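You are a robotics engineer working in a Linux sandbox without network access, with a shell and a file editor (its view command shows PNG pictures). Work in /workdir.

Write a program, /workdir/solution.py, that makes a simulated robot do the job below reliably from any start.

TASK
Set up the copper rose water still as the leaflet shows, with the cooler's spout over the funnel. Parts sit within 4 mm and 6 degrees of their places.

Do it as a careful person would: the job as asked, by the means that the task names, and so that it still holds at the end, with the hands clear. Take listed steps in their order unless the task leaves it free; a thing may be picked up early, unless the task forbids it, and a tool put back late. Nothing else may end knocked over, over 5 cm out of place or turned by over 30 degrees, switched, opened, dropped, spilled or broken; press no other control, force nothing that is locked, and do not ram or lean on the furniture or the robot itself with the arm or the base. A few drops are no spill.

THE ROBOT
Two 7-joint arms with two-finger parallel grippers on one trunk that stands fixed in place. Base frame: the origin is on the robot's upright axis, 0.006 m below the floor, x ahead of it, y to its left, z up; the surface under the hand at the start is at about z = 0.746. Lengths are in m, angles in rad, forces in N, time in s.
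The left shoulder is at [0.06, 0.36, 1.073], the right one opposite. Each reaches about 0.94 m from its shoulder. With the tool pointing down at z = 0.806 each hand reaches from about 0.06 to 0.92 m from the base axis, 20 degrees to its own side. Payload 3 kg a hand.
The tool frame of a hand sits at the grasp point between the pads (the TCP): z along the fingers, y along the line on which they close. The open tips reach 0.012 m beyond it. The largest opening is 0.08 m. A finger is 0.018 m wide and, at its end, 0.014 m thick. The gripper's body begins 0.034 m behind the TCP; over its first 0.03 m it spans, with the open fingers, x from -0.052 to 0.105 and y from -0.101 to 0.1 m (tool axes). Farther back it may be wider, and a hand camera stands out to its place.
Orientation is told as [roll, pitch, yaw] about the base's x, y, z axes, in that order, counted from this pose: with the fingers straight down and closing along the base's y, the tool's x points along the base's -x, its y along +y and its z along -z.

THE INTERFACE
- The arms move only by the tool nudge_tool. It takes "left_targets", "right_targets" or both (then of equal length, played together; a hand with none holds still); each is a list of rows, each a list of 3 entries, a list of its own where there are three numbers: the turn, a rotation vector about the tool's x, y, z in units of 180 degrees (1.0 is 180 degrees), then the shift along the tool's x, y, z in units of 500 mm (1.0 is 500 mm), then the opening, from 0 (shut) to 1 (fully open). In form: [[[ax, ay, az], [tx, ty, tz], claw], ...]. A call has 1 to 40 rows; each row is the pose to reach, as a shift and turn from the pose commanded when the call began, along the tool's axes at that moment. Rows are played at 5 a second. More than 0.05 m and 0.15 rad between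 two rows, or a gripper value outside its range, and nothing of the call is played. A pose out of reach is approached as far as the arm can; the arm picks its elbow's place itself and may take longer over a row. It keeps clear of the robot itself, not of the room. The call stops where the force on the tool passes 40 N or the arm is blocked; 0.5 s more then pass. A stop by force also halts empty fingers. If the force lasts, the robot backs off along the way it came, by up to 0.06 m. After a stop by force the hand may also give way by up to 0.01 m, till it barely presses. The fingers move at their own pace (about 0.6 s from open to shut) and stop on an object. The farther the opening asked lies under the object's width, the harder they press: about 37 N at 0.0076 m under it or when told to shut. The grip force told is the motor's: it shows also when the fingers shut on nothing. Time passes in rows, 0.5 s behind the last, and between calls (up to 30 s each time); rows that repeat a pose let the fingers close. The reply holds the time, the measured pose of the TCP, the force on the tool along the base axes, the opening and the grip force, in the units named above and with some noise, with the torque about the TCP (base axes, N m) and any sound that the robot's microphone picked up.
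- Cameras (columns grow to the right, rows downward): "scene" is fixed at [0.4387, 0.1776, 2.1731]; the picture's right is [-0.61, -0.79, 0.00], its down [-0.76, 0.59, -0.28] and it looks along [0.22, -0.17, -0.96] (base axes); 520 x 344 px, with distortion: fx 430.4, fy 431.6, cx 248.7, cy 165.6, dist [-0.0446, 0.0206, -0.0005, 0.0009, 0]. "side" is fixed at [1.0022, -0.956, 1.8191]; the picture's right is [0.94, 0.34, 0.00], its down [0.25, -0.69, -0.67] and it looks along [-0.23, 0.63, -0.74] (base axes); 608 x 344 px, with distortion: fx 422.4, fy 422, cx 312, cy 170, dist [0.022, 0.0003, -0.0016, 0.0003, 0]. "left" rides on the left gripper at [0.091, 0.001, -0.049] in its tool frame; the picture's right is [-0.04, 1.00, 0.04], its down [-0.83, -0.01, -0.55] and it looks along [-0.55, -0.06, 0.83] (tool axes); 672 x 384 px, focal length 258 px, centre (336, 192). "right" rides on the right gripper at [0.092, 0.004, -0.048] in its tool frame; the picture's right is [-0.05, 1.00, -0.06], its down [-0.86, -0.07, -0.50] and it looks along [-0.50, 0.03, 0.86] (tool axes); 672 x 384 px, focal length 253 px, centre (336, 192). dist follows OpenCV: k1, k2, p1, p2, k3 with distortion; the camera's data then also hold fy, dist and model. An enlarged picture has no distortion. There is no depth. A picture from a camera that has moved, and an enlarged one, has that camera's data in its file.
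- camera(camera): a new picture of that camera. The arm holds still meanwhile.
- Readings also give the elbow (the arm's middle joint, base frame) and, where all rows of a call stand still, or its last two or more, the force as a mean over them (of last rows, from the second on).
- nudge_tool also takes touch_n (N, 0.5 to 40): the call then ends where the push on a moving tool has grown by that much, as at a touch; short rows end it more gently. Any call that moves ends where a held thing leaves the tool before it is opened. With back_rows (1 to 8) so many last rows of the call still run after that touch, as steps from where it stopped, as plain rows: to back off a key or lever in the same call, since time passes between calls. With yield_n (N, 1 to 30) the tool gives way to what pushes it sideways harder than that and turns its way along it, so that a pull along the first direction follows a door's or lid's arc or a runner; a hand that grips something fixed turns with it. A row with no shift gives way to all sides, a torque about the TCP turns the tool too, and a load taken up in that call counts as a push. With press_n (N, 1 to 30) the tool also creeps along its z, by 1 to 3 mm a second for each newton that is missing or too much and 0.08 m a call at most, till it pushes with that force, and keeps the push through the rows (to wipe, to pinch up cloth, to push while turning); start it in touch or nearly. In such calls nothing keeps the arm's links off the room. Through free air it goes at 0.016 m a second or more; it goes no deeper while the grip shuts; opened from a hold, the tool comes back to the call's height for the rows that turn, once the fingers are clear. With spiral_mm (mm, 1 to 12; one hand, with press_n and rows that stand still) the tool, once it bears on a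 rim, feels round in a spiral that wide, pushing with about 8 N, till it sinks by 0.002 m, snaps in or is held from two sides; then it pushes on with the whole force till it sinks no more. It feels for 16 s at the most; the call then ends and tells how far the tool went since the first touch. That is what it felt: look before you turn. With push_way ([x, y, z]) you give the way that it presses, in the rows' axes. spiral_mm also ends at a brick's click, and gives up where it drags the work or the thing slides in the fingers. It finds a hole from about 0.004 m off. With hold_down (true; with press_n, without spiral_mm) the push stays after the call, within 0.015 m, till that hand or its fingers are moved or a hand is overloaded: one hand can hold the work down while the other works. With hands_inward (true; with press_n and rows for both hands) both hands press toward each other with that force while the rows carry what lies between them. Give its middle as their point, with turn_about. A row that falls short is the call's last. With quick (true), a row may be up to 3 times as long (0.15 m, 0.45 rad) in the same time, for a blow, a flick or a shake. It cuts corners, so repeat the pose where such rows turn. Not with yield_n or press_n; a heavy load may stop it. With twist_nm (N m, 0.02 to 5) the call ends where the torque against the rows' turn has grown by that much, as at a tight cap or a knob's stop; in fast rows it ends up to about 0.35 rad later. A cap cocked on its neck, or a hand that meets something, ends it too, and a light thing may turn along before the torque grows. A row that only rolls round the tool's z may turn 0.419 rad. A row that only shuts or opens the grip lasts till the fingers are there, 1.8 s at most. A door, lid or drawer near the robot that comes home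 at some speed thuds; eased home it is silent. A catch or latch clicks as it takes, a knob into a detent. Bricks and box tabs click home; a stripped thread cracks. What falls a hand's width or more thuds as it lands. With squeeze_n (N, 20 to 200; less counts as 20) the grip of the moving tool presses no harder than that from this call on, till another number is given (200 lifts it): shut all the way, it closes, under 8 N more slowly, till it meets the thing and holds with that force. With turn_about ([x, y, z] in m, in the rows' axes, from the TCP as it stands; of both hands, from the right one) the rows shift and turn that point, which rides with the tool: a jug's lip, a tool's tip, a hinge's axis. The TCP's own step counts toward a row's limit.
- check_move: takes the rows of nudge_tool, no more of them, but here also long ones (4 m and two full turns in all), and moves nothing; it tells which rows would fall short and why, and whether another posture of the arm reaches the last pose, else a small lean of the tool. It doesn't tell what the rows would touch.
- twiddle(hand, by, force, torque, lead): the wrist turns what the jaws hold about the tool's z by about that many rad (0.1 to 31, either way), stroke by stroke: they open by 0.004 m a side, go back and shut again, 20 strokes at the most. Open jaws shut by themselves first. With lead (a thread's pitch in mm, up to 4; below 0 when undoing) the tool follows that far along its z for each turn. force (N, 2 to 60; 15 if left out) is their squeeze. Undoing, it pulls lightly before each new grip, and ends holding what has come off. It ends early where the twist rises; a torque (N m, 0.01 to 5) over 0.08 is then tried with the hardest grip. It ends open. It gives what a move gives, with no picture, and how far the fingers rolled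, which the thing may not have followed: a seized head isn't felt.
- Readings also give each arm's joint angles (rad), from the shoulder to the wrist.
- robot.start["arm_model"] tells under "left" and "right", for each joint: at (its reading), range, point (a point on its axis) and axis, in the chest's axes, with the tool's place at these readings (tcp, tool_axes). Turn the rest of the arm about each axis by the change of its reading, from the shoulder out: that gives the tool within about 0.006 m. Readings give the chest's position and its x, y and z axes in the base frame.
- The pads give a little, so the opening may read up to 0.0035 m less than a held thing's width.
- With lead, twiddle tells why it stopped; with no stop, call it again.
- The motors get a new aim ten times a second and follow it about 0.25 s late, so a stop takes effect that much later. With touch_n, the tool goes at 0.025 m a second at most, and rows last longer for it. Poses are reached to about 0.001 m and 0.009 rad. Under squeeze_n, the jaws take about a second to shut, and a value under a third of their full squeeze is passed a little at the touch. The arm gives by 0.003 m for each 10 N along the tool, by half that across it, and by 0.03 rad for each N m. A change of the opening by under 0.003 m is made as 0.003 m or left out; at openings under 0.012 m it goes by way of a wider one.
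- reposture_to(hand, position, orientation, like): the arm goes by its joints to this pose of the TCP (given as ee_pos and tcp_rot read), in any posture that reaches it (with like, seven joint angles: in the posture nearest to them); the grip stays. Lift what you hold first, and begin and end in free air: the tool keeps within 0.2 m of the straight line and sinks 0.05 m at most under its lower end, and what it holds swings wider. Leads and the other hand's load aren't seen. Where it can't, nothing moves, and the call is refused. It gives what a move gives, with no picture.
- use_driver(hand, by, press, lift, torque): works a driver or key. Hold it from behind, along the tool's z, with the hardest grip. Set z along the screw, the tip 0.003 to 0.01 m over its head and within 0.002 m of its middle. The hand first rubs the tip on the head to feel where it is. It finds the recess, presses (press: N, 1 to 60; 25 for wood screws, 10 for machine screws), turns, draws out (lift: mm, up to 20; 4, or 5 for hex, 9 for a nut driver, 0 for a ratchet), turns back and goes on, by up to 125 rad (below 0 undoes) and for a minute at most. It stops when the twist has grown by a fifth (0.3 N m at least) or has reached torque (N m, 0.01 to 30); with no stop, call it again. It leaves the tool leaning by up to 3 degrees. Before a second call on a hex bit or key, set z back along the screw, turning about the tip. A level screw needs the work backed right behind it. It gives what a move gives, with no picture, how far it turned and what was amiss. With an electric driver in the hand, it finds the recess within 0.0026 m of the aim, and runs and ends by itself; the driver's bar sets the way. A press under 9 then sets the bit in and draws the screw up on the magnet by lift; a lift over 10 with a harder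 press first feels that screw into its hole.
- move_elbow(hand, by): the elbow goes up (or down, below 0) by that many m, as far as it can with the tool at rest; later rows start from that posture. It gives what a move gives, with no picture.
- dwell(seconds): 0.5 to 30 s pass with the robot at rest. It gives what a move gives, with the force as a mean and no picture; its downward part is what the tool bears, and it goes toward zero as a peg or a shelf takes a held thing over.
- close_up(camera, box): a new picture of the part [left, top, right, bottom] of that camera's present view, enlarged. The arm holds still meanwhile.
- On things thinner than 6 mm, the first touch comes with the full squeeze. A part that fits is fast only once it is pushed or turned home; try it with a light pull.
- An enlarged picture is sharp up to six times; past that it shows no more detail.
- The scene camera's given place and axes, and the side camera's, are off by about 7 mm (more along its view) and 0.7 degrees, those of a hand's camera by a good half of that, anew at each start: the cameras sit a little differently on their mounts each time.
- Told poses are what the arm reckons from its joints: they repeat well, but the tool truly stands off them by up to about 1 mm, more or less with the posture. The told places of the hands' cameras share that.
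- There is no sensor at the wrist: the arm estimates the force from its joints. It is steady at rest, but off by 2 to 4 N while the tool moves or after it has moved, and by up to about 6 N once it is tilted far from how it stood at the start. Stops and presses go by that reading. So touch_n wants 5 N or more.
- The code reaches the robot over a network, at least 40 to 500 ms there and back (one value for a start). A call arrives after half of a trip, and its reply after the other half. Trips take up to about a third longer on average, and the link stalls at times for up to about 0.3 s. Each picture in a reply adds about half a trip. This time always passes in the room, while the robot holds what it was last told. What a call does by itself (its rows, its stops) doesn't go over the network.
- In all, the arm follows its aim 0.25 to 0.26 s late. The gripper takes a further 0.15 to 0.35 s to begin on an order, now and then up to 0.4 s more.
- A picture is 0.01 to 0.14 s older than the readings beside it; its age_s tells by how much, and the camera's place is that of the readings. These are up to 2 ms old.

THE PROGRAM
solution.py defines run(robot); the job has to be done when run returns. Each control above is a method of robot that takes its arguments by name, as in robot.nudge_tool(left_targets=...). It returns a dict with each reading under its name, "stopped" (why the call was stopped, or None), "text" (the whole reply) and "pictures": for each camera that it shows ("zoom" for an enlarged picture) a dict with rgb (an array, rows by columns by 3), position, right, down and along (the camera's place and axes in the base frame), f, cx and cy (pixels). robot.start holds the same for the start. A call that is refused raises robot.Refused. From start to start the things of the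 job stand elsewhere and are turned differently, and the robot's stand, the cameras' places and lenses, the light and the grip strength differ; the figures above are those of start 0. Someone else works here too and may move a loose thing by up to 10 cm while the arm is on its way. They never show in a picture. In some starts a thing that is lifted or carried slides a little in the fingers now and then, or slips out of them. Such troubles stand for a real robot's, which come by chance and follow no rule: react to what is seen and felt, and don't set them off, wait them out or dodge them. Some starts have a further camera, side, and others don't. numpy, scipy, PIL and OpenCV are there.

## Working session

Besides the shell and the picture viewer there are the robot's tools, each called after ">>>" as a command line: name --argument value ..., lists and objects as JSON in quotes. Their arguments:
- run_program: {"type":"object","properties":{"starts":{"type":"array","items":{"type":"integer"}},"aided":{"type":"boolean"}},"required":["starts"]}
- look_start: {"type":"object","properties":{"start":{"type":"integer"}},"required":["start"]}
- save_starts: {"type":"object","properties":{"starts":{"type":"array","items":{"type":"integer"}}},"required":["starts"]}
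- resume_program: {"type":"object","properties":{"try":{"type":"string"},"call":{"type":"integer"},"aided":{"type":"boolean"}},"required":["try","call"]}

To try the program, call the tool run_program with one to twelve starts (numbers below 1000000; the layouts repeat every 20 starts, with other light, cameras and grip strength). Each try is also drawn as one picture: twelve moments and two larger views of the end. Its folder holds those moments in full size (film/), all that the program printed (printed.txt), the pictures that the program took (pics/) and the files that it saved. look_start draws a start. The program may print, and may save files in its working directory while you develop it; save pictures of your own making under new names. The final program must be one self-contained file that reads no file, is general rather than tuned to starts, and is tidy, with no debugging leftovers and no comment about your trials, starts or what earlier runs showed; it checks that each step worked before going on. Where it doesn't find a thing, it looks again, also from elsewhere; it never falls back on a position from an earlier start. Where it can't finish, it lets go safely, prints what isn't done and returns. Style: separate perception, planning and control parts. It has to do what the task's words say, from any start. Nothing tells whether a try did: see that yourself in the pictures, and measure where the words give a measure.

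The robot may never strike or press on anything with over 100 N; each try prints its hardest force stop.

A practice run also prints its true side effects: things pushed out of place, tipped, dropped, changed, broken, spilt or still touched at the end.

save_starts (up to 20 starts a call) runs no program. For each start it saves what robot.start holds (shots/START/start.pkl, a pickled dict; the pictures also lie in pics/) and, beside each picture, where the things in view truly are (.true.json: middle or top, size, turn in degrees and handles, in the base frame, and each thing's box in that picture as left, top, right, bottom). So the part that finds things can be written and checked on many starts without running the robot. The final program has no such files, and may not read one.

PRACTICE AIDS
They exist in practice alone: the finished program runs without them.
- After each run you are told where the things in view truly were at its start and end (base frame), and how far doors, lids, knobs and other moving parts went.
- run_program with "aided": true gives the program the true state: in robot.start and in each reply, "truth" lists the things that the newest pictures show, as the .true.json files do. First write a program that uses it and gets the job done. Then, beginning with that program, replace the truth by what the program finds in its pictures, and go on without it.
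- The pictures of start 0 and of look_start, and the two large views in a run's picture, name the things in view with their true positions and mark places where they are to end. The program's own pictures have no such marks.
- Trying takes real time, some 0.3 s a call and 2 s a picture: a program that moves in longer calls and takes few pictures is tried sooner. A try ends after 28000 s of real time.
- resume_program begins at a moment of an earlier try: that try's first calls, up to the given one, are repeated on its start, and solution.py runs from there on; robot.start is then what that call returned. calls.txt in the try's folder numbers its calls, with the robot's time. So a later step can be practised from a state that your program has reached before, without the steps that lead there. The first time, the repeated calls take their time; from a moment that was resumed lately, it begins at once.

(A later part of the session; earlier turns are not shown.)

>>> run_program --starts '[201,202,203,204,205,206,207,208,209,210]' --aided false

```text
start 201: the program ran to its end; ended at 1355 s after 633 calls; force stops 0; side effects: none; picture: runs/039_start201/film.png
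truly, at the start (base frame, m): spirit burner middle [0.721, -0.474, 0.764], turned -131.0 degrees; tripod leg middle [0.622, -0.368, 0.795], turned -29.0 degrees; tripod leg middle [0.612, -0.412, 0.795], turned 137.0 degrees; tripod leg middle [0.601, -0.455, 0.795], turned 157.0 degrees; tripod ring middle [0.865, 0.096, 0.749], turned -99.0 degrees; copper boiler middle [0.896, 0.288, 0.78], turned -75.0 degrees; sieve plate middle [0.655, -0.036, 0.78], turned -88.0 degrees; copper column middle [0.643, 0.28, 0.775], turned -103.0 degrees; petal sieve middle [0.589, -0.191, 0.771], turned -96.0 degrees; copper dome middle [0.725, 0.118, 0.776], turned -97.0 degrees; wooden pillar middle [0.879, -0.419, 0.813], turned -118.0 degrees; blue phial middle [0.738, 0.227, 0.775], turned -125.0 degrees; small funnel middle [0.855, -0.485, 0.773], turned 42.0 degrees; copper cooler middle [0.694, -0.382, 0.781], turned -99.0 degrees; cooling coil middle [0.752, -0.558, 0.786], turned -89.0 degrees; swan neck pipe middle [0.626, 0.115, 0.798], turned -85.0 degrees
truly, at the end (base frame, m): spirit burner middle [0.827, -0.063, 0.786], turned 1.0 degrees; tripod leg middle [0.815, -0.012, 0.795], turned 169.0 degrees; tripod leg middle [0.875, -0.078, 0.795], turned -96.0 degrees; tripod leg middle [0.788, -0.098, 0.795], turned -176.0 degrees; tripod ring middle [0.834, -0.065, 0.834], turned -108.0 degrees; copper boiler middle [0.826, -0.063, 0.863], turned -132.0 degrees; sieve plate middle [0.826, -0.062, 0.867], turned 75.0 degrees; copper column middle [0.827, -0.062, 0.918], turned 49.0 degrees; copper dome middle [0.828, -0.062, 0.969], turned -104.0 degrees; wooden pillar middle [0.789, -0.181, 0.811], turned -95.0 degrees; blue phial middle [0.771, -0.241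, 0.797], turned -122.0 degrees; small funnel middle [0.772, -0.241, 0.833], turned -145.0 degrees; copper cooler middle [0.784, -0.198, 0.898], turned -107.0 degrees; cooling coil middle [0.789, -0.18, 0.919], turned -66.0 degrees; swan neck pipe middle [0.808, -0.122, 0.997], turned -108.0 degrees; thermometer middle [0.815, -0.102, 1.044], turned -161.0 degrees
The still is set up.

start 202: the program ran to its end; ended at 1493 s after 635 calls; force stops 0; side effects: none; picture: runs/039_start202/film.png
truly, at the start (base frame, m): spirit burner middle [0.729, 0.13, 0.764], turned -95.0 degrees; tripod leg middle [0.612, 0.187, 0.794], turned 4.0 degrees; tripod leg middle [0.607, 0.144, 0.794], turned -45.0 degrees; tripod leg middle [0.602, 0.101, 0.794], turned 49.0 degrees; tripod ring middle [0.866, 0.139, 0.749], turned -107.0 degrees; copper boiler middle [0.859, 0.288, 0.779], turned -77.0 degrees; sieve plate middle [0.662, 0.302, 0.779], turned -81.0 degrees; copper column middle [0.755, 0.311, 0.774], turned -90.0 degrees; petal sieve middle [0.61, -0.109, 0.77], turned -130.0 degrees; copper dome middle [0.685, -0.459, 0.775], turned -90.0 degrees; wooden pillar middle [0.638, -0.226, 0.811], turned -88.0 degrees; blue phial middle [0.736, -0.515, 0.774], turned -95.0 degrees; small funnel middle [0.606, -0.285, 0.772], turned -33.0 degrees; copper cooler middle [0.74, -0.364, 0.781], turned -78.0 degrees; cooling coil middle [0.661, 0.023, 0.785], turned -85.0 degrees; swan neck pipe middle [0.817, -0.42, 0.797], turned -86.0 degrees
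truly, at the end (base frame, m): spirit burner middle [0.826, -0.047, 0.785], turned -101.0 degrees; tripod leg middle [0.877, -0.052, 0.794], turned -93.0 degrees; tripod leg middle [0.797, -0.087, 0.794], turned -25.0 degrees; tripod leg middle [0.806, 0.0, 0.794], turned -73.0 degrees; tripod ring middle [0.835, -0.047, 0.832], turned -96.0 degrees; copper boiler middle [0.827, -0.047, 0.86], turned -154.0 degrees; sieve plate middle [0.826, -0.047, 0.864], turned 85.0 degrees; copper column middle [0.826, -0.046, 0.913], turned 24.0 degrees; petal sieve middle [0.827, -0.046, 0.931], turned 22.0 degrees; copper dome middle [0.826, -0.046, 0.963], turned 85.0 degrees; wooden pillar middle [0.813, -0.167, 0.809], turned -46.0 degrees; blue phial middle [0.806, -0.227, 0.796], turned -94.0 degrees; small funnel middle [0.806, -0.227, 0.83], turned 8.0 degrees; copper cooler middle [0.811, -0.184, 0.894], turned -97.0 degrees; cooling coil middle [0.814, -0.167, 0.914], turned -52.0 degrees; swan neck pipe middle [0.819, -0.107, 0.99], turned -96.0 degrees
The still is set up.

start 203: the program ran to its end; ended at 1239 s after 590 calls; force stops 0; side effects: none; picture: runs/039_start203/film.png
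truly, at the start (base frame, m): spirit burner middle [0.723, 0.107, 0.753], turned -82.0 degrees; tripod leg middle [0.611, 0.189, 0.782], turned 72.0 degrees; tripod leg middle [0.623, 0.149, 0.782], turned -57.0 degrees; tripod leg middle [0.635, 0.109, 0.782], turned 65.0 degrees; tripod ring middle [0.896, 0.161, 0.739], turned -96.0 degrees; copper boiler middle [0.927, 0.264, 0.768], turned -131.0 degrees; sieve plate middle [0.648, 0.051, 0.768], turned -65.0 degrees; copper column middle [0.64, -0.203, 0.763], turned -130.0 degrees; petal sieve middle [0.736, 0.206, 0.759], turned -91.0 degrees; copper dome middle [0.615, 0.334, 0.764], turned -96.0 degrees; wooden pillar middle [0.839, -0.288, 0.798], turned -16.0 degrees; blue phial middle [0.781, -0.535, 0.763], turned -124.0 degrees; small funnel middle [0.82, -0.35, 0.761], turned -179.0 degrees; copper cooler middle [0.712, -0.337, 0.769], turned -97.0 degrees; cooling coil middle [0.696, -0.45, 0.774], turned -126.0 degrees; swan neck pipe middle [0.601, -0.379, 0.785], turned -92.0 degrees
truly, at the end (base frame, m): spirit burner middle [0.824, 0.006, 0.773], turned 34.0 degrees; tripod leg middle [0.871, -0.004, 0.782], turned 145.0 degrees; tripod leg middle [0.79, -0.028, 0.782], turned -29.0 degrees; tripod leg middle [0.81, 0.053, 0.782], turned -68.0 degrees; tripod ring middle [0.831, 0.005, 0.819], turned -104.0 degrees; copper boiler middle [0.825, 0.006, 0.846], turned -101.0 degrees; sieve plate middle [0.825, 0.006, 0.849], turned 92.0 degrees; copper column middle [0.825, 0.007, 0.897], turned 76.0 degrees; petal sieve middle [0.825, 0.007, 0.913], turned 35.0 degrees; copper dome middle [0.825, 0.007, 0.944], turned 60.0 degrees; wooden pillar middle [0.797, -0.105, 0.796], turned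 18.0 degrees; blue phial middle [0.783, -0.163, 0.784], turned -138.0 degrees; small funnel middle [0.784, -0.162, 0.817], turned -166.0 degrees; copper cooler middle [0.793, -0.121, 0.878], turned -104.0 degrees; cooling coil middle [0.796, -0.105, 0.897], turned -160.0 degrees; swan neck pipe middle [0.811, -0.05, 0.97], turned -105.0 degrees
The still is set up.

start 204: the program ran to its end; ended at 1529 s after 695 calls; force stops 0; side effects: none; picture: runs/039_start204/film.png
truly, at the start (base frame, m): spirit burner middle [0.712, 0.118, 0.758], turned -83.0 degrees; tripod leg middle [0.6, -0.315, 0.789], turned -77.0 degrees; tripod leg middle [0.588, -0.357, 0.789], turned -143.0 degrees; tripod leg middle [0.575, -0.399, 0.789], turned 126.0 degrees; tripod ring middle [0.846, 0.1, 0.744], turned -115.0 degrees; copper boiler middle [0.725, -0.325, 0.774], turned -87.0 degrees; sieve plate middle [0.64, 0.304, 0.774], turned -114.0 degrees; copper column middle [0.691, -0.567, 0.769], turned -136.0 degrees; petal sieve middle [0.664, 0.01, 0.765], turned -92.0 degrees; copper dome middle [0.734, 0.274, 0.77], turned -90.0 degrees; wooden pillar middle [0.865, -0.392, 0.806], turned 128.0 degrees; blue phial middle [0.655, -0.056, 0.769], turned -69.0 degrees; small funnel middle [0.846, -0.457, 0.767], turned 63.0 degrees; copper cooler middle [0.869, 0.295, 0.775], turned -83.0 degrees; cooling coil middle [0.744, -0.445, 0.78], turned -71.0 degrees; swan neck pipe middle [0.634, 0.146, 0.792], turned -112.0 degrees
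truly, at the end (base frame, m): spirit burner middle [0.836, -0.048, 0.78], turned 160.0 degrees; tripod leg middle [0.885, -0.055, 0.789], turned 74.0 degrees; tripod leg middle [0.805, -0.089, 0.789], turned 79.0 degrees; tripod leg middle [0.815, -0.001, 0.789], turned 57.0 degrees; tripod ring middle [0.832, -0.041, 0.828], turned 23.0 degrees; copper boiler middle [0.835, -0.049, 0.856], turned 95.0 degrees; sieve plate middle [0.835, -0.049, 0.86], turned 28.0 degrees; copper column middle [0.835, -0.049, 0.909], turned 37.0 degrees; petal sieve middle [0.835, -0.049, 0.927], turned 42.0 degrees; copper dome middle [0.835, -0.049, 0.959], turned 22.0 degrees; wooden pillar middle [0.82, -0.169, 0.804], turned 177.0 degrees; blue phial middle [0.813, -0.229, 0.791], turned -66.0 degrees; small funnel middle [0.814, -0.229, 0.826], turned 82.0 degrees; copper cooler middle [0.818, -0.186, 0.889], turned -97.0 degrees; cooling coil middle [0.821, -0.169, 0.91], turned -49.0 degrees; swan neck pipe middle [0.828, -0.109, 0.986], turned -97.0 degrees
The still is set up.

start 205: the program ran to its end; ended at 1375 s after 606 calls; force stops 0; side effects: none; picture: runs/039_start205/film.png
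truly, at the start (base frame, m): spirit burner middle [0.696, 0.177, 0.75], turned -80.0 degrees; tripod leg middle [0.623, 0.232, 0.779], turned 10.0 degrees; tripod leg middle [0.616, 0.19, 0.779], turned 150.0 degrees; tripod leg middle [0.608, 0.148, 0.779], turned -75.0 degrees; tripod ring middle [0.823, 0.184, 0.735], turned -103.0 degrees; copper boiler middle [0.847, 0.336, 0.765], turned -133.0 degrees; sieve plate middle [0.68, 0.081, 0.765], turned -69.0 degrees; copper column middle [0.611, 0.33, 0.76], turned -102.0 degrees; petal sieve middle [0.67, -0.054, 0.756], turned -83.0 degrees; copper dome middle [0.714, 0.288, 0.761], turned -103.0 degrees; wooden pillar middle [0.843, -0.31, 0.796], turned -38.0 degrees; blue phial middle [0.775, -0.502, 0.76], turned -52.0 degrees; small funnel middle [0.884, -0.362, 0.758], turned 123.0 degrees; copper cooler middle [0.723, -0.278, 0.766], turned -105.0 degrees; cooling coil middle [0.757, -0.39, 0.771], turned -120.0 degrees; swan neck pipe middle [0.62, -0.236, 0.782], turned -80.0 degrees
truly, at the end (base frame, m): spirit burner middle [0.799, -0.001, 0.771], turned 69.0 degrees; tripod leg middle [0.773, -0.044, 0.779], turned -4.0 degrees; tripod leg middle [0.774, 0.042, 0.779], turned 27.0 degrees; tripod leg middle [0.847, -0.002, 0.779], turned 172.0 degrees; tripod ring middle [0.795, -0.008, 0.817], turned 149.0 degrees; copper boiler middle [0.798, -0.001, 0.844], turned -154.0 degrees; sieve plate middle [0.798, -0.001, 0.848], turned 40.0 degrees; copper column middle [0.798, -0.001, 0.897], turned 58.0 degrees; petal sieve middle [0.798, -0.001, 0.914], turned 117.0 degrees; copper dome middle [0.799, -0.001, 0.945], turned 56.0 degrees; wooden pillar middle [0.797, -0.12, 0.794], turned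 14.0 degrees; blue phial middle [0.797, -0.18, 0.781], turned -32.0 degrees; small funnel middle [0.797, -0.181, 0.815], turned -117.0 degrees; copper cooler middle [0.797, -0.137, 0.877], turned -91.0 degrees; cooling coil middle [0.798, -0.119, 0.897], turned -81.0 degrees; swan neck pipe middle [0.798, -0.06, 0.971], turned -90.0 degrees
The still is set up.

start 206: the program ran to its end; ended at 1599 s after 679 calls; force stops 0; side effects: none; picture: runs/039_start206/film.png
truly, at the start (base frame, m): spirit burner middle [0.72, -0.545, 0.754], turned -88.0 degrees; tripod leg middle [0.606, 0.234, 0.785], turned 102.0 degrees; tripod leg middle [0.605, 0.19, 0.785], turned 145.0 degrees; tripod leg middle [0.604, 0.146, 0.785], turned -73.0 degrees; tripod ring middle [0.85, 0.199, 0.74], turned -72.0 degrees; copper boiler middle [0.862, 0.323, 0.77], turned -101.0 degrees; sieve plate middle [0.639, 0.316, 0.77], turned -72.0 degrees; copper column middle [0.658, -0.184, 0.765], turned -101.0 degrees; petal sieve middle [0.731, 0.357, 0.761], turned -85.0 degrees; copper dome middle [0.769, -0.408, 0.766], turned -74.0 degrees; wooden pillar middle [0.596, -0.377, 0.802], turned 45.0 degrees; blue phial middle [0.683, 0.172, 0.765], turned -57.0 degrees; small funnel middle [0.596, -0.308, 0.763], turned -20.0 degrees; copper cooler middle [0.79, -0.307, 0.772], turned -95.0 degrees; cooling coil middle [0.612, 0.086, 0.776], turned -77.0 degrees; swan neck pipe middle [0.912, -0.373, 0.788], turned 54.0 degrees
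truly, at the end (base frame, m): spirit burner middle [0.796, -0.003, 0.776], turned 78.0 degrees; tripod leg middle [0.765, 0.038, 0.785], turned 39.0 degrees; tripod leg middle [0.846, 0.002, 0.785], turned -138.0 degrees; tripod leg middle [0.775, -0.05, 0.785], turned 3.0 degrees; tripod ring middle [0.804, -0.003, 0.824], turned -84.0 degrees; copper boiler middle [0.796, -0.004, 0.852], turned -125.0 degrees; sieve plate middle [0.796, -0.004, 0.856], turned 114.0 degrees; copper column middle [0.797, -0.005, 0.906], turned 100.0 degrees; petal sieve middle [0.798, -0.005, 0.924], turned 71.0 degrees; copper dome middle [0.797, -0.004, 0.956], turned 91.0 degrees; wooden pillar middle [0.809, -0.125, 0.8], turned 170.0 degrees; blue phial middle [0.815, -0.187, 0.787], turned 18.0 degrees; small funnel middle [0.816, -0.188, 0.822], turned -155.0 degrees; copper cooler middle [0.811, -0.142, 0.886], turned -84.0 degrees; cooling coil middle [0.81, -0.125, 0.907], turned -41.0 degrees; swan neck pipe middle [0.803, -0.065, 0.983], turned -84.0 degrees
Setback: the column is not where it was.
The still is set up.

start 207: the program ran to its end; ended at 1450 s after 684 calls; force stops 1, the hardest at 72 N; side effects: none; picture: runs/039_start207/film.png
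truly, at the start (base frame, m): spirit burner middle [0.722, -0.422, 0.761], turned -58.0 degrees; tripod leg middle [0.588, 0.33, 0.791], turned -178.0 degrees; tripod leg middle [0.616, 0.295, 0.791], turned 5.0 degrees; tripod leg middle [0.643, 0.26, 0.791], turned 125.0 degrees; tripod ring middle [0.86, 0.301, 0.746], turned -86.0 degrees; copper boiler middle [0.868, 0.48, 0.777], turned -100.0 degrees; sieve plate middle [0.612, 0.151, 0.777], turned -74.0 degrees; copper column middle [0.741, 0.328, 0.772], turned -130.0 degrees; petal sieve middle [0.826, -0.27, 0.768], turned -111.0 degrees; copper dome middle [0.574, 0.442, 0.773], turned -80.0 degrees; wooden pillar middle [0.7, -0.218, 0.809], turned 141.0 degrees; blue phial middle [0.758, 0.431, 0.772], turned -75.0 degrees; small funnel middle [0.678, -0.284, 0.77], turned 112.0 degrees; copper cooler middle [0.829, -0.16, 0.778], turned -65.0 degrees; cooling coil middle [0.646, 0.012, 0.783], turned -103.0 degrees; swan neck pipe middle [0.951, -0.214, 0.794], turned -82.0 degrees
truly, at the end (base frame, m): spirit burner middle [0.817, 0.14, 0.783], turned 79.0 degrees; tripod leg middle [0.786, 0.18, 0.791], turned 153.0 degrees; tripod leg middle [0.868, 0.145, 0.791], turned -140.0 degrees; tripod leg middle [0.797, 0.092, 0.791], turned -81.0 degrees; tripod ring middle [0.825, 0.14, 0.831], turned -83.0 degrees; copper boiler middle [0.817, 0.14, 0.859], turned -104.0 degrees; sieve plate middle [0.817, 0.142, 0.863], turned 163.0 degrees; copper column middle [0.817, 0.141, 0.914], turned -173.0 degrees; petal sieve middle [0.817, 0.14, 0.931], turned -164.0 degrees; copper dome middle [0.817, 0.14, 0.964], turned 128.0 degrees; wooden pillar middle [0.832, 0.017, 0.807], turned -3.0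 degrees; blue phial middle [0.84, -0.045, 0.793], turned 132.0 degrees; small funnel middle [0.84, -0.045, 0.829], turned 68.0 degrees; copper cooler middle [0.835, -0.001, 0.894], turned -84.0 degrees; cooling coil middle [0.833, 0.018, 0.914], turned 114.0 degrees; swan neck pipe middle [0.825, 0.078, 0.992], turned -83.0 degrees
Setback: the boiler is not where it was.
The still is set up.

start 208: the program ran to its end; ended at 1243 s after 599 calls; force stops 0; side effects: none; picture: runs/039_start208/film.png
truly, at the start (base frame, m): spirit burner middle [0.732, 0.128, 0.763], turned -85.0 degrees; tripod leg middle [0.642, 0.175, 0.791], turned -16.0 degrees; tripod leg middle [0.642, 0.133, 0.791], turned -48.0 degrees; tripod leg middle [0.642, 0.091, 0.791], turned 96.0 degrees; tripod ring middle [0.846, 0.153, 0.749], turned -59.0 degrees; copper boiler middle [0.874, 0.308, 0.777], turned -100.0 degrees; sieve plate middle [0.591, -0.018, 0.777], turned -85.0 degrees; copper column middle [0.778, 0.325, 0.773], turned -85.0 degrees; petal sieve middle [0.742, -0.42, 0.769], turned -92.0 degrees; copper dome middle [0.604, -0.126, 0.774], turned -89.0 degrees; wooden pillar middle [0.588, -0.322, 0.808], turned 25.0 degrees; blue phial middle [0.692, -0.545, 0.773], turned -57.0 degrees; small funnel middle [0.602, -0.385, 0.771], turned 11.0 degrees; copper cooler middle [0.632, -0.224, 0.779], turned -86.0 degrees; cooling coil middle [0.654, 0.254, 0.783], turned -84.0 degrees; swan neck pipe middle [0.82, -0.429, 0.794], turned -92.0 degrees
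truly, at the end (base frame, m): spirit burner middle [0.757, -0.049, 0.783], turned 70.0 degrees; tripod leg middle [0.723, -0.015, 0.791], turned -2.0 degrees; tripod leg middle [0.803, -0.037, 0.791], turned -106.0 degrees; tripod leg middle [0.744, -0.096, 0.791], turned 151.0 degrees; tripod ring middle [0.764, -0.048, 0.828], turned -76.0 degrees; copper boiler middle [0.758, -0.05, 0.855], turned -96.0 degrees; sieve plate middle [0.758, -0.049, 0.859], turned -159.0 degrees; copper column middle [0.757, -0.05, 0.906], turned 69.0 degrees; petal sieve middle [0.757, -0.05, 0.923], turned -77.0 degrees; copper dome middle [0.757, -0.05, 0.953], turned -124.0 degrees; wooden pillar middle [0.786, -0.161, 0.806], turned 97.0 degrees; blue phial middle [0.801, -0.219, 0.793], turned -82.0 degrees; small funnel middle [0.801, -0.217, 0.826], turned 2.0 degrees; copper cooler middle [0.79, -0.178, 0.887], turned -76.0 degrees; cooling coil middle [0.787, -0.162, 0.906], turned -19.0 degrees; swan neck pipe middle [0.772, -0.106, 0.979], turned -74.0 degrees
The still is set up.

start 209: the program ran to its end; ended at 1388 s after 595 calls; force stops 0; side effects: none; picture: runs/039_start209/film.png
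truly, at the start (base frame, m): spirit burner middle [0.721, 0.112, 0.763], turned -60.0 degrees; tripod leg middle [0.813, -0.432, 0.793], turned -171.0 degrees; tripod leg middle [0.812, -0.475, 0.793], turned 113.0 degrees; tripod leg middle [0.81, -0.519, 0.793], turned 49.0 degrees; tripod ring middle [0.835, 0.099, 0.748], turned -94.0 degrees; copper boiler middle [0.904, 0.279, 0.778], turned -103.0 degrees; sieve plate middle [0.712, 0.316, 0.778], turned -99.0 degrees; copper column middle [0.752, 0.219, 0.774], turned -88.0 degrees; petal sieve middle [0.638, -0.146, 0.77], turned -67.0 degrees; copper dome middle [0.718, -0.553, 0.774], turned -98.0 degrees; wooden pillar middle [0.625, 0.187, 0.81], turned -10.0 degrees; blue phial middle [0.667, -0.462, 0.774], turned -115.0 degrees; small funnel middle [0.623, 0.119, 0.772], turned 102.0 degrees; copper cooler middle [0.68, -0.363, 0.78], turned -100.0 degrees; cooling coil middle [0.609, -0.034, 0.785], turned -115.0 degrees; swan neck pipe middle [0.586, -0.339, 0.796], turned -117.0 degrees
truly, at the end (base frame, m): spirit burner middle [0.804, -0.057, 0.784], turned 156.0 degrees; tripod leg middle [0.851, -0.07, 0.793], turned -54.0 degrees; tripod leg middle [0.79, -0.008, 0.793], turned -169.0 degrees; tripod leg middle [0.767, -0.093, 0.793], turned 77.0 degrees; tripod ring middle [0.801, -0.05, 0.832], turned 15.0 degrees; copper boiler middle [0.804, -0.058, 0.86], turned -138.0 degrees; sieve plate middle [0.804, -0.058, 0.864], turned 56.0 degrees; copper column middle [0.803, -0.058, 0.913], turned 27.0 degrees; petal sieve middle [0.803, -0.058, 0.93], turned 147.0 degrees; copper dome middle [0.804, -0.058, 0.962], turned 97.0 degrees; wooden pillar middle [0.772, -0.174, 0.808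], turned 28.0 degrees; blue phial middle [0.757, -0.234, 0.795], turned -159.0 degrees; small funnel middle [0.758, -0.234, 0.83], turned 99.0 degrees; copper cooler middle [0.768, -0.191, 0.893], turned -104.0 degrees; cooling coil middle [0.771, -0.174, 0.913], turned -89.0 degrees; swan neck pipe middle [0.787, -0.116, 0.989], turned -106.0 degrees
The still is set up.

start 210: the program ran to its end; ended at 1355 s after 654 calls; force stops 0; side effects: none; picture: runs/039_start210/film.png
truly, at the start (base frame, m): spirit burner middle [0.691, 0.407, 0.76], turned -110.0 degrees; tripod leg middle [0.901, -0.324, 0.79], turned 102.0 degrees; tripod leg middle [0.894, -0.281, 0.79], turned 98.0 degrees; tripod leg middle [0.887, -0.237, 0.79], turned -141.0 degrees; tripod ring middle [0.771, 0.278, 0.745], turned -95.0 degrees; copper boiler middle [0.852, 0.42, 0.775], turned -51.0 degrees; sieve plate middle [0.601, 0.082, 0.775], turned -56.0 degrees; copper column middle [0.673, 0.184, 0.771], turned -51.0 degrees; petal sieve middle [0.614, 0.369, 0.767], turned -74.0 degrees; copper dome middle [0.616, -0.04, 0.772], turned -137.0 degrees; wooden pillar middle [0.637, -0.386, 0.808], turned 78.0 degrees; blue phial middle [0.746, -0.447, 0.771], turned -90.0 degrees; small funnel middle [0.652, -0.319, 0.769], turned -150.0 degrees; copper cooler middle [0.637, -0.134, 0.777], turned -93.0 degrees; cooling coil middle [0.797, -0.27, 0.782], turned -43.0 degrees; swan neck pipe middle [0.578, 0.234, 0.793], turned -99.0 degrees
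truly, at the end (base frame, m): spirit burner middle [0.755, 0.03, 0.781], turned -30.0 degrees; tripod leg middle [0.737, -0.018, 0.79], turned -150.0 degrees; tripod leg middle [0.723, 0.07, 0.79], turned 108.0 degrees; tripod leg middle [0.805, 0.038, 0.79], turned -92.0 degrees; tripod ring middle [0.763, 0.031, 0.829], turned -81.0 degrees; copper boiler middle [0.754, 0.03, 0.858], turned -51.0 degrees; sieve plate middle [0.755, 0.03, 0.862], turned 13.0 degrees; copper column middle [0.755, 0.03, 0.911], turned 19.0 degrees; petal sieve middle [0.754, 0.029, 0.929], turned 125.0 degrees; copper dome middle [0.755, 0.03, 0.961], turned -108.0 degrees; wooden pillar middle [0.775, -0.091, 0.806], turned 139.0 degrees; blue phial middle [0.785, -0.152, 0.792], turned -132.0 degrees; small funnel middle [0.785, -0.152, 0.827], turned 121.0 degrees; copper cooler middle [0.778, -0.109, 0.891], turned -81.0 degrees; cooling coil middle [0.776, -0.091, 0.912], turned -44.0 degrees; swan neck pipe middle [0.766, -0.032, 0.989], turned -80.0 degrees
Setback: the right hand has no free way.
Setback: the right hand has no free way.
The still is set up.
```

```bash
cd /workdir && ls runs/039_start207 && ls runs/039_start207/film && ls runs/039_start207/pics | wc -l && head -c 1500 runs/039_start207/calls.txt; echo; grep -n -i -E 'stop|force' runs/039_start207/calls.txt | cut -c1-200 | head -30
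```

```text
calls.txt
film
film.png
pics
printed.txt
solution.py
00_0s.png
01_50s.png
02_108s.png
03_167s.png
04_237s.png
05_333s.png
06_469s.png
07_668s.png
08_916s.png
09_1077s.png
10_1262s.png
11_1450s.png
532
1 4.6 s nudge_tool
2 7.2 s nudge_tool
3 7.2 s camera
4 11.8 s nudge_tool
5 11.9 s camera
6 16.3 s nudge_tool
7 16.4 s camera
8 21.2 s nudge_tool
9 21.2 s camera
10 25.2 s nudge_tool
11 25.3 s camera
12 29.1 s nudge_tool
13 29.2 s camera
14 34.8 s nudge_tool
15 36.3 s reposture_to
16 40.5 s nudge_tool
17 40.5 s camera
18 45.1 s nudge_tool
19 45.2 s camera
20 49.6 s nudge_tool
21 49.7 s camera
22 54.5 s nudge_tool
23 54.5 s camera
24 58.5 s nudge_tool
25 58.6 s camera
26 62.4 s nudge_tool
27 62.5 s camera
28 73.7 s nudge_tool
29 73.8 s close_up
30 78.4 s nudge_tool
31 78.5 s close_up
32 82.9 s nudge_tool
33 82.9 s close_up
34 87.7 s nudge_tool
35 87.8 s close_up
36 91.8 s nudge_tool
37 91.9 s close_up
38 95.7 s nudge_tool
39 95.7 s close_up
40 102.7 s nudge_tool
41 104.0 s reposture_to
42 108.4 s nudge_tool
43 108.5 s close_up
44 113.1 s nudge_tool
45 113.1 s close_up
46 117.5 s nudge_tool
47 118.9 s nudge_tool
48 119.0 s close_up
49 123.8 s nudge_tool
50 123.8 s close_up
51 127.9 s nudge_tool
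52 127.9 s close_up
53 131.8 s nudge_tool
54 131.8 s close_up
55 167.2 s nudge_tool
56 168.5 s reposture_to
57 172.7 s nudge_tool
58 176.6 s nudge_tool
59 176.6 s close_up
60 179.2 s nudge_tool
61 179.2 s camera
62 179.5 s close_up
63 183.0 s nudge_tool
64 183.1 s close_up
65 185.2 s nudge_tool
66 187.5 s nudge_tool
67 187.6 s close_up
68 191.5 s nudge_tool
69 194.9 s nudge_tool
70 194.9 s close_up
71 197.5 s nudge_tool
72 198.9 s nudge_tool
73 200.9 s nudge_tool
74 200.9 s close_up
75 20
```

View /workdir/runs/039_start207/film.png

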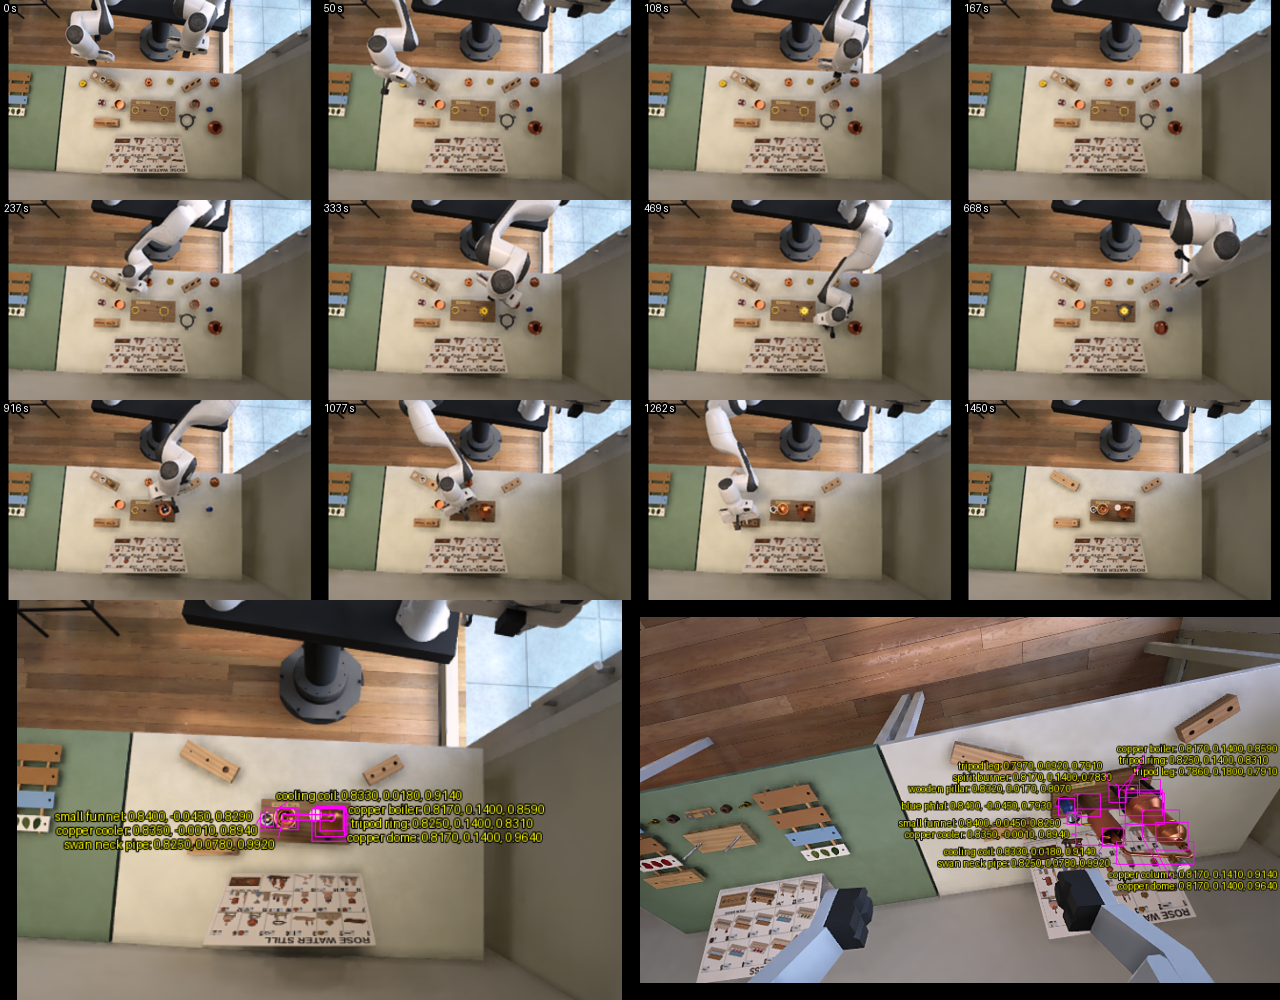

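```bash
cd /workdir && ls runs/039_start207/pics | sed -n '1,12p'; cat runs/039_start207/pics/$(ls runs/039_start207/pics | grep json | sed -n 40p) | head -c 700; echo; cat src/70_arm.py; cat src/25_robot.py
```

```text
000_left.json
000_left.png
000_right.json
000_right.png
000_scene.json
000_scene.png
000_side.json
000_side.png
004_left.json
004_left.png
006_left.json
006_left.png
{"position": [0.6184, -0.057, 0.9192], "right": [0.3189, 0.9451, 0.0712], "down": [0.757, -0.2991, 0.5808], "along": [0.5703, -0.1314, -0.8109], "f": 714.4, "cx": 390.4, "cy": 323.8, "age_s": 0.09}
# ======================================================================================
# Control: one arm
# ======================================================================================


class Arm:
    """Moves one hand and takes pictures with its camera."""
    ROWS_PER_CALL = 24
    SETTLING_ROWS = 3

    def __init__(self, robot, side):
        self.robot, self.side = robot, side
        self.linkage = Linkage(side, robot.start)
        self.mount = np.eye(4)
        self.load = None  # the held body, in the tool's frame
        self._read(robot.start)
        self.aim, self.opening = self.pose, FULL_OPENING
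        self._first_view = View(robot.start["pictures"][side])
        self._camera = inverse(self.pose) @ self._first_view.told

    def _read(self, reply):
        self.pose = tool_poses([*reply[f"{self.side}_ee_pos"], *reply[f"{self.side}_tcp_rot"]])[0]
        self.width = reply[f"{self.side}_width"]
        self.force = np.array(reply[f"{self.side}_force"])
        self.wryness = abs(reply[f"{self.side}_joint angles"][2])

    def _command(self, control, **arguments):
        """Runs a control that moves the arm; tells whether it ran to its end."""
        try:
            reply = control(**arguments)
        except self.robot.Refused as refusal:
            raise Setback(f"a move of the {self.side} arm was refused") from refusal
        self._read(reply)
        return not reply["stopped"]

    @property
    def held(self):
        """The held body, in the base frame."""
        return self.load.at(self.pose @ self.load.pose)

    @property
    def empty(self):
        """Whether the jaws have come to the opening asked, with nothing in their way."""
        return abs(self.width - self.opening) < 1.2 * MM

    def _play(self, poses, **options):
        """Plays the tool poses in one call; tells whether the hand came to the last one."""
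        rows = [[(Rotation.from_matrix(change[:3, :3]).as_rotvec() / np.pi).tolist(),
                 (change[:3, 3] / 0.5).tolist(), float(self.opening / FULL_OPENING)]
                for change in inverse(self.aim) @ poses]
        ended = self._command(self.robot.nudge_tool, **{f"{self.side}_targets": rows}, **options)
        self.aim = poses[-1] if ended else self.pose
        return ended and self._off(self.aim) < 5 * MM

    def _off(self, pose):
        """How far the hand is from the pose."""
        miss, twist = difference(pose, self.pose)
        return max(miss, 0.12 * twist)

    def follow(self, poses, **guards):
        """Goes through the tool poses; tells whether it came to the last one unhindered."""
        poses = np.concatenate([poses, [poses[-1]] * self.SETTLING_ROWS])
        parts = np.array_split(poses, np.ceil(len(poses) / self.ROWS_PER_CALL))
        if all(self._play(part, **guards) for part in parts):
            return True
        if norm(self.force) > 5 and self._off(self.aim) > MM:
            self._play(self.linkage.line(self.aim, self.pose, step=0.02))
        self.aim = self.pose
        return False

    def fly(self, poses):
        """Goes through tool poses in free air, and makes good what the hand ends off by."""
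        self.follow(poses)
        if 1.2 * MM < self._off(poses[-1]) < 12 * MM:
            self.aim = self.pose
            self.follow(poses[-1:], touch_n=15)
        if self._off(poses[-1]) > 5 * MM:
            raise Setback(f"the {self.side} hand was stopped on its way")

    def move(self, pose, step=0.02, **guards):
        """Goes straight to a tool pose; tells whether it came there unhindered."""
        return self.follow(self.linkage.line(self.aim, pose, step=step), **guards)

    def over(self, height):
        return self.linkage.within_reach(raised(self.aim[None], height))[0]

    def rise(self, height):
        self.fly(self.linkage.line(self.aim, self.over(height), step=6 * MM))

    def straighten(self):
        """Takes the arm by its joints into its plain parking posture."""
        self._command(self.robot.reposture_to, hand=self.side, position=parking(self.side).tolist(),
                      orientation=[0, 0, 0], like=PARKED_JOINTS)
        self.aim = self.pose

    def set_opening(self, opening):
        self.opening = opening
        self.follow([self.aim] * 2)

    def _view(self, picture):
        screens = fingers(self.pose, self.width) + ([self.held] if self.load else [])
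        return View(picture, self.mount, screens)

    def picture(self):
        return self.robot.camera(camera=self.side)["pictures"][self.side]

    def look(self):
        return self._view(self.picture())

    def look_at(self, points, margin=8 * MM):
        """An enlarged view of the points."""
        lens = self._first_view
        points = np.reshape(points, (-1, 1, 3)) + margin * np.vstack([np.eye(3), -np.eye(3)])
        pixels = lens.project(points.reshape(-1, 3), self.pose @ self._camera @ self.mount)
        low, high = np.clip([pixels.min(0), pixels.max(0)], 0, lens.size)
        half = lens.size / 2 * max(*(high - low) / lens.size, 1 / 6)
        middle = np.clip((low + high) / 2, half, lens.size - half)
        box = np.round([*middle - half, *middle + half]).astype(int).tolist()
        return self._view(self.robot.close_up(camera=self.side, box=box)["pictures"]["zoom"])

    def look_at_load(self):
        points = self.held.filling
        view = self.look_at([points, points - 0.015 * UP])
        view.screens = fingers(self.pose, self.width)
        return view
# ======================================================================================
# Models: the robot
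# ======================================================================================

SIDES = {"left": 1, "right": -1}
FULL_OPENING = 0.08
FINGERTIP_THICKNESS = 0.014
PAD_MIDDLE = 0.003
CAMERA = np.array([0.091, 0.0, -0.049])
POINTING_DOWN = np.diag([-1.0, 1.0, -1.0])
FINGER = Shape(Block((-9.3, 0, -5), (9.3, 14, 11)), Block((-10, 5, -22), (10, 21, -5)),
               Block((-10.5, 10, -38), (10.5, 27, -22)))
OPEN_FINGERTIPS = Shape(*(Block((-9.3, min(ys), -4.7), (9.3, max(ys), 9.7))
                          for ys in ((40.4, 49), (49, 54), (-40.4, -49), (-49, -54))))
PARKED_JOINTS = [0, -0.5, 0, 1.9, 0, 1.7, 0]
PARKED_ARM = Shape(Block((-450, -110, -20), (70, 110, 400)))


def tool_poses(values):
    """Tool poses from rows of x, y, z, roll, pitch and yaw."""
    values = np.atleast_2d(values)
    poses = np.tile(np.eye(4), (len(values), 1, 1))
    poses[:, :3, :3] = Rotation.from_euler("xyz", values[:, 3:]).as_matrix() @ POINTING_DOWN
    poses[:, :3, 3] = values[:, :3]
    return poses


def parking(side):
    """Where a hand waits, out of the other one's way."""
    return np.array([0.45, 0.36 * SIDES[side], 1.33])


def fingers(tool, width):
    return [Body(FINGER, tool @ frame(yaw=yaw) @ frame((0, width / 2, 0))) for yaw in (0, np.pi)]


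def hand_balls(width):
    """Balls (x, y, z, radius) that cover the hand; all but the fingertips have a margin."""
    finger = np.vstack([grid([-7.3, 0, 7.3], [2, 12], [10, -2], [2]),
                        [[0, 7, 4, 7], [0, 13, -15, 11], [0, 18, -29, 13]]])
    finger[:, 1] += width / 2 / MM
    body = [grid([-11, 11], np.linspace(-92, 92, 11), [-48], [15]),
            grid([0], np.linspace(-72, 72, 5), [-82], [38]), grid([-41], [-8, 8], [-62, -80], [17]),
            [[91, 0, -49, 25], [70, 0, -65, 12], [50, 0, -75, 12]],
            grid([0], [0], [-130, -170, -210, -250], [56])]
    return np.vstack([finger, finger * [1, -1, 1, 1], *body]) * MM


class Linkage:
    """Where an arm's links stand for given tool poses, with the elbow kept up."""
    UPPER_ARM, FOREARM, WRIST_OFFSET, HAND = 0.3266, 0.3928, 0.088, 0.207
    LONGEST = 0.714
    ROLL_MIDDLE, ROLL_RANGE = -0.785, 2.65

    def __init__(self, side, start):
        self.sign = SIDES[side]
        self.shoulder = np.add(start["chest position"], start["arm_model"][side]["point"][0])

    def joints(self, poses):
        """The elbow, the wrist, and the direction from the wrist to the tool's axis."""
        axis = poses[:, :3, 2]
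        flange, elbow = poses[:, :3, 3] - self.HAND * axis, self.shoulder
        for _ in range(3):
            offset = unit(np.cross(np.cross(axis, flange - elbow), axis))
            wrist = flange - self.WRIST_OFFSET * offset
            span, way = norm(wrist - self.shoulder)[:, None], unit(wrist - self.shoulder)
            out = np.minimum((span ** 2 + self.UPPER_ARM ** 2 - self.FOREARM ** 2) / (2 * span),
                             self.UPPER_ARM)
            rise = np.sqrt(self.UPPER_ARM ** 2 - out ** 2)
            elbow = self.shoulder + out * way + rise * unit(UP - way * way[:, 2:])
        return elbow, wrist, offset

    def spare_reach(self, poses):
        return self.LONGEST - norm(self.joints(poses)[1] - self.shoulder)

    def _middle_yaw(self, poses):
        """The tool's yaw at which the last joint is about in the middle of its range."""
        way = poses[..., :3, 3] - self.shoulder
        return np.arctan2(way[..., 1], way[..., 0]) + self.sign * self.ROLL_MIDDLE

    def spare_turn(self, poses):
        """How far the wrist's joints are from their stops and from lining up."""
        elbow, wrist, offset = self.joints(poses)
        along_x, along_y, _ = np.einsum("ni,nij->jn", offset, poses[:, :3, :3])
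        yaw = wrap(np.arctan2(-poses[:, 1, 0], -poses[:, 0, 0]) - self._middle_yaw(poses))
        roll = yaw + wrap(np.arctan2(-along_y, -along_x) - self.sign * self.ROLL_MIDDLE - yaw)
        forearm, axis = wrist - elbow, poses[:, :3, 2]
        twist = angle_between(np.cross(UP, forearm), np.cross(forearm, axis))
        return np.min([self.ROLL_RANGE - abs(roll), self.ROLL_RANGE + 0.25 - abs(yaw),
                       angle_between(forearm, axis) - 0.5, 2 - twist], 0)

    def within_reach(self, poses):
        """The poses, drawn in toward the shoulder as far as need be."""
        poses = poses.copy()
        for _ in range(4):
            inward = unit((self.shoulder - poses[:, :3, 3]) * (1 - UP))
            poses[:, :3, 3] += inward * np.maximum(-self.spare_reach(poses), 0)[:, None]
        return poses

    def forearm_balls(self, poses):
        elbow, wrist, _ = self.joints(poses)
        shares = np.linspace(0, 0.75, 6)[:, None]
        return wrist[:, None] + shares * (elbow - wrist)[:, None], np.full(6, 0.085)

    def values(self, pose):
        """A pose as x, y, z, roll, pitch and the yaw that lies within the wrist's range."""
        angles = Rotation.from_matrix(pose[:3, :3] @ POINTING_DOWN).as_euler("xyz")
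        middle = self._middle_yaw(pose)
        return np.array([*pose[:3, 3], *angles[:2], middle + wrap(angles[2] - middle)])

    def line(self, *poses, step):
        """Tool poses in short steps from the first pose through the others."""
        corners = [self.values(pose) for pose in poses]
        values = []
        for start, end in zip(corners, corners[1:]):
            count = int(max(norm((end - start)[:3]) / step, norm((end - start)[3:]) / 0.12)) + 1
            values.extend(np.linspace(start, end, count + 1)[1:])
        return tool_poses(values)
```

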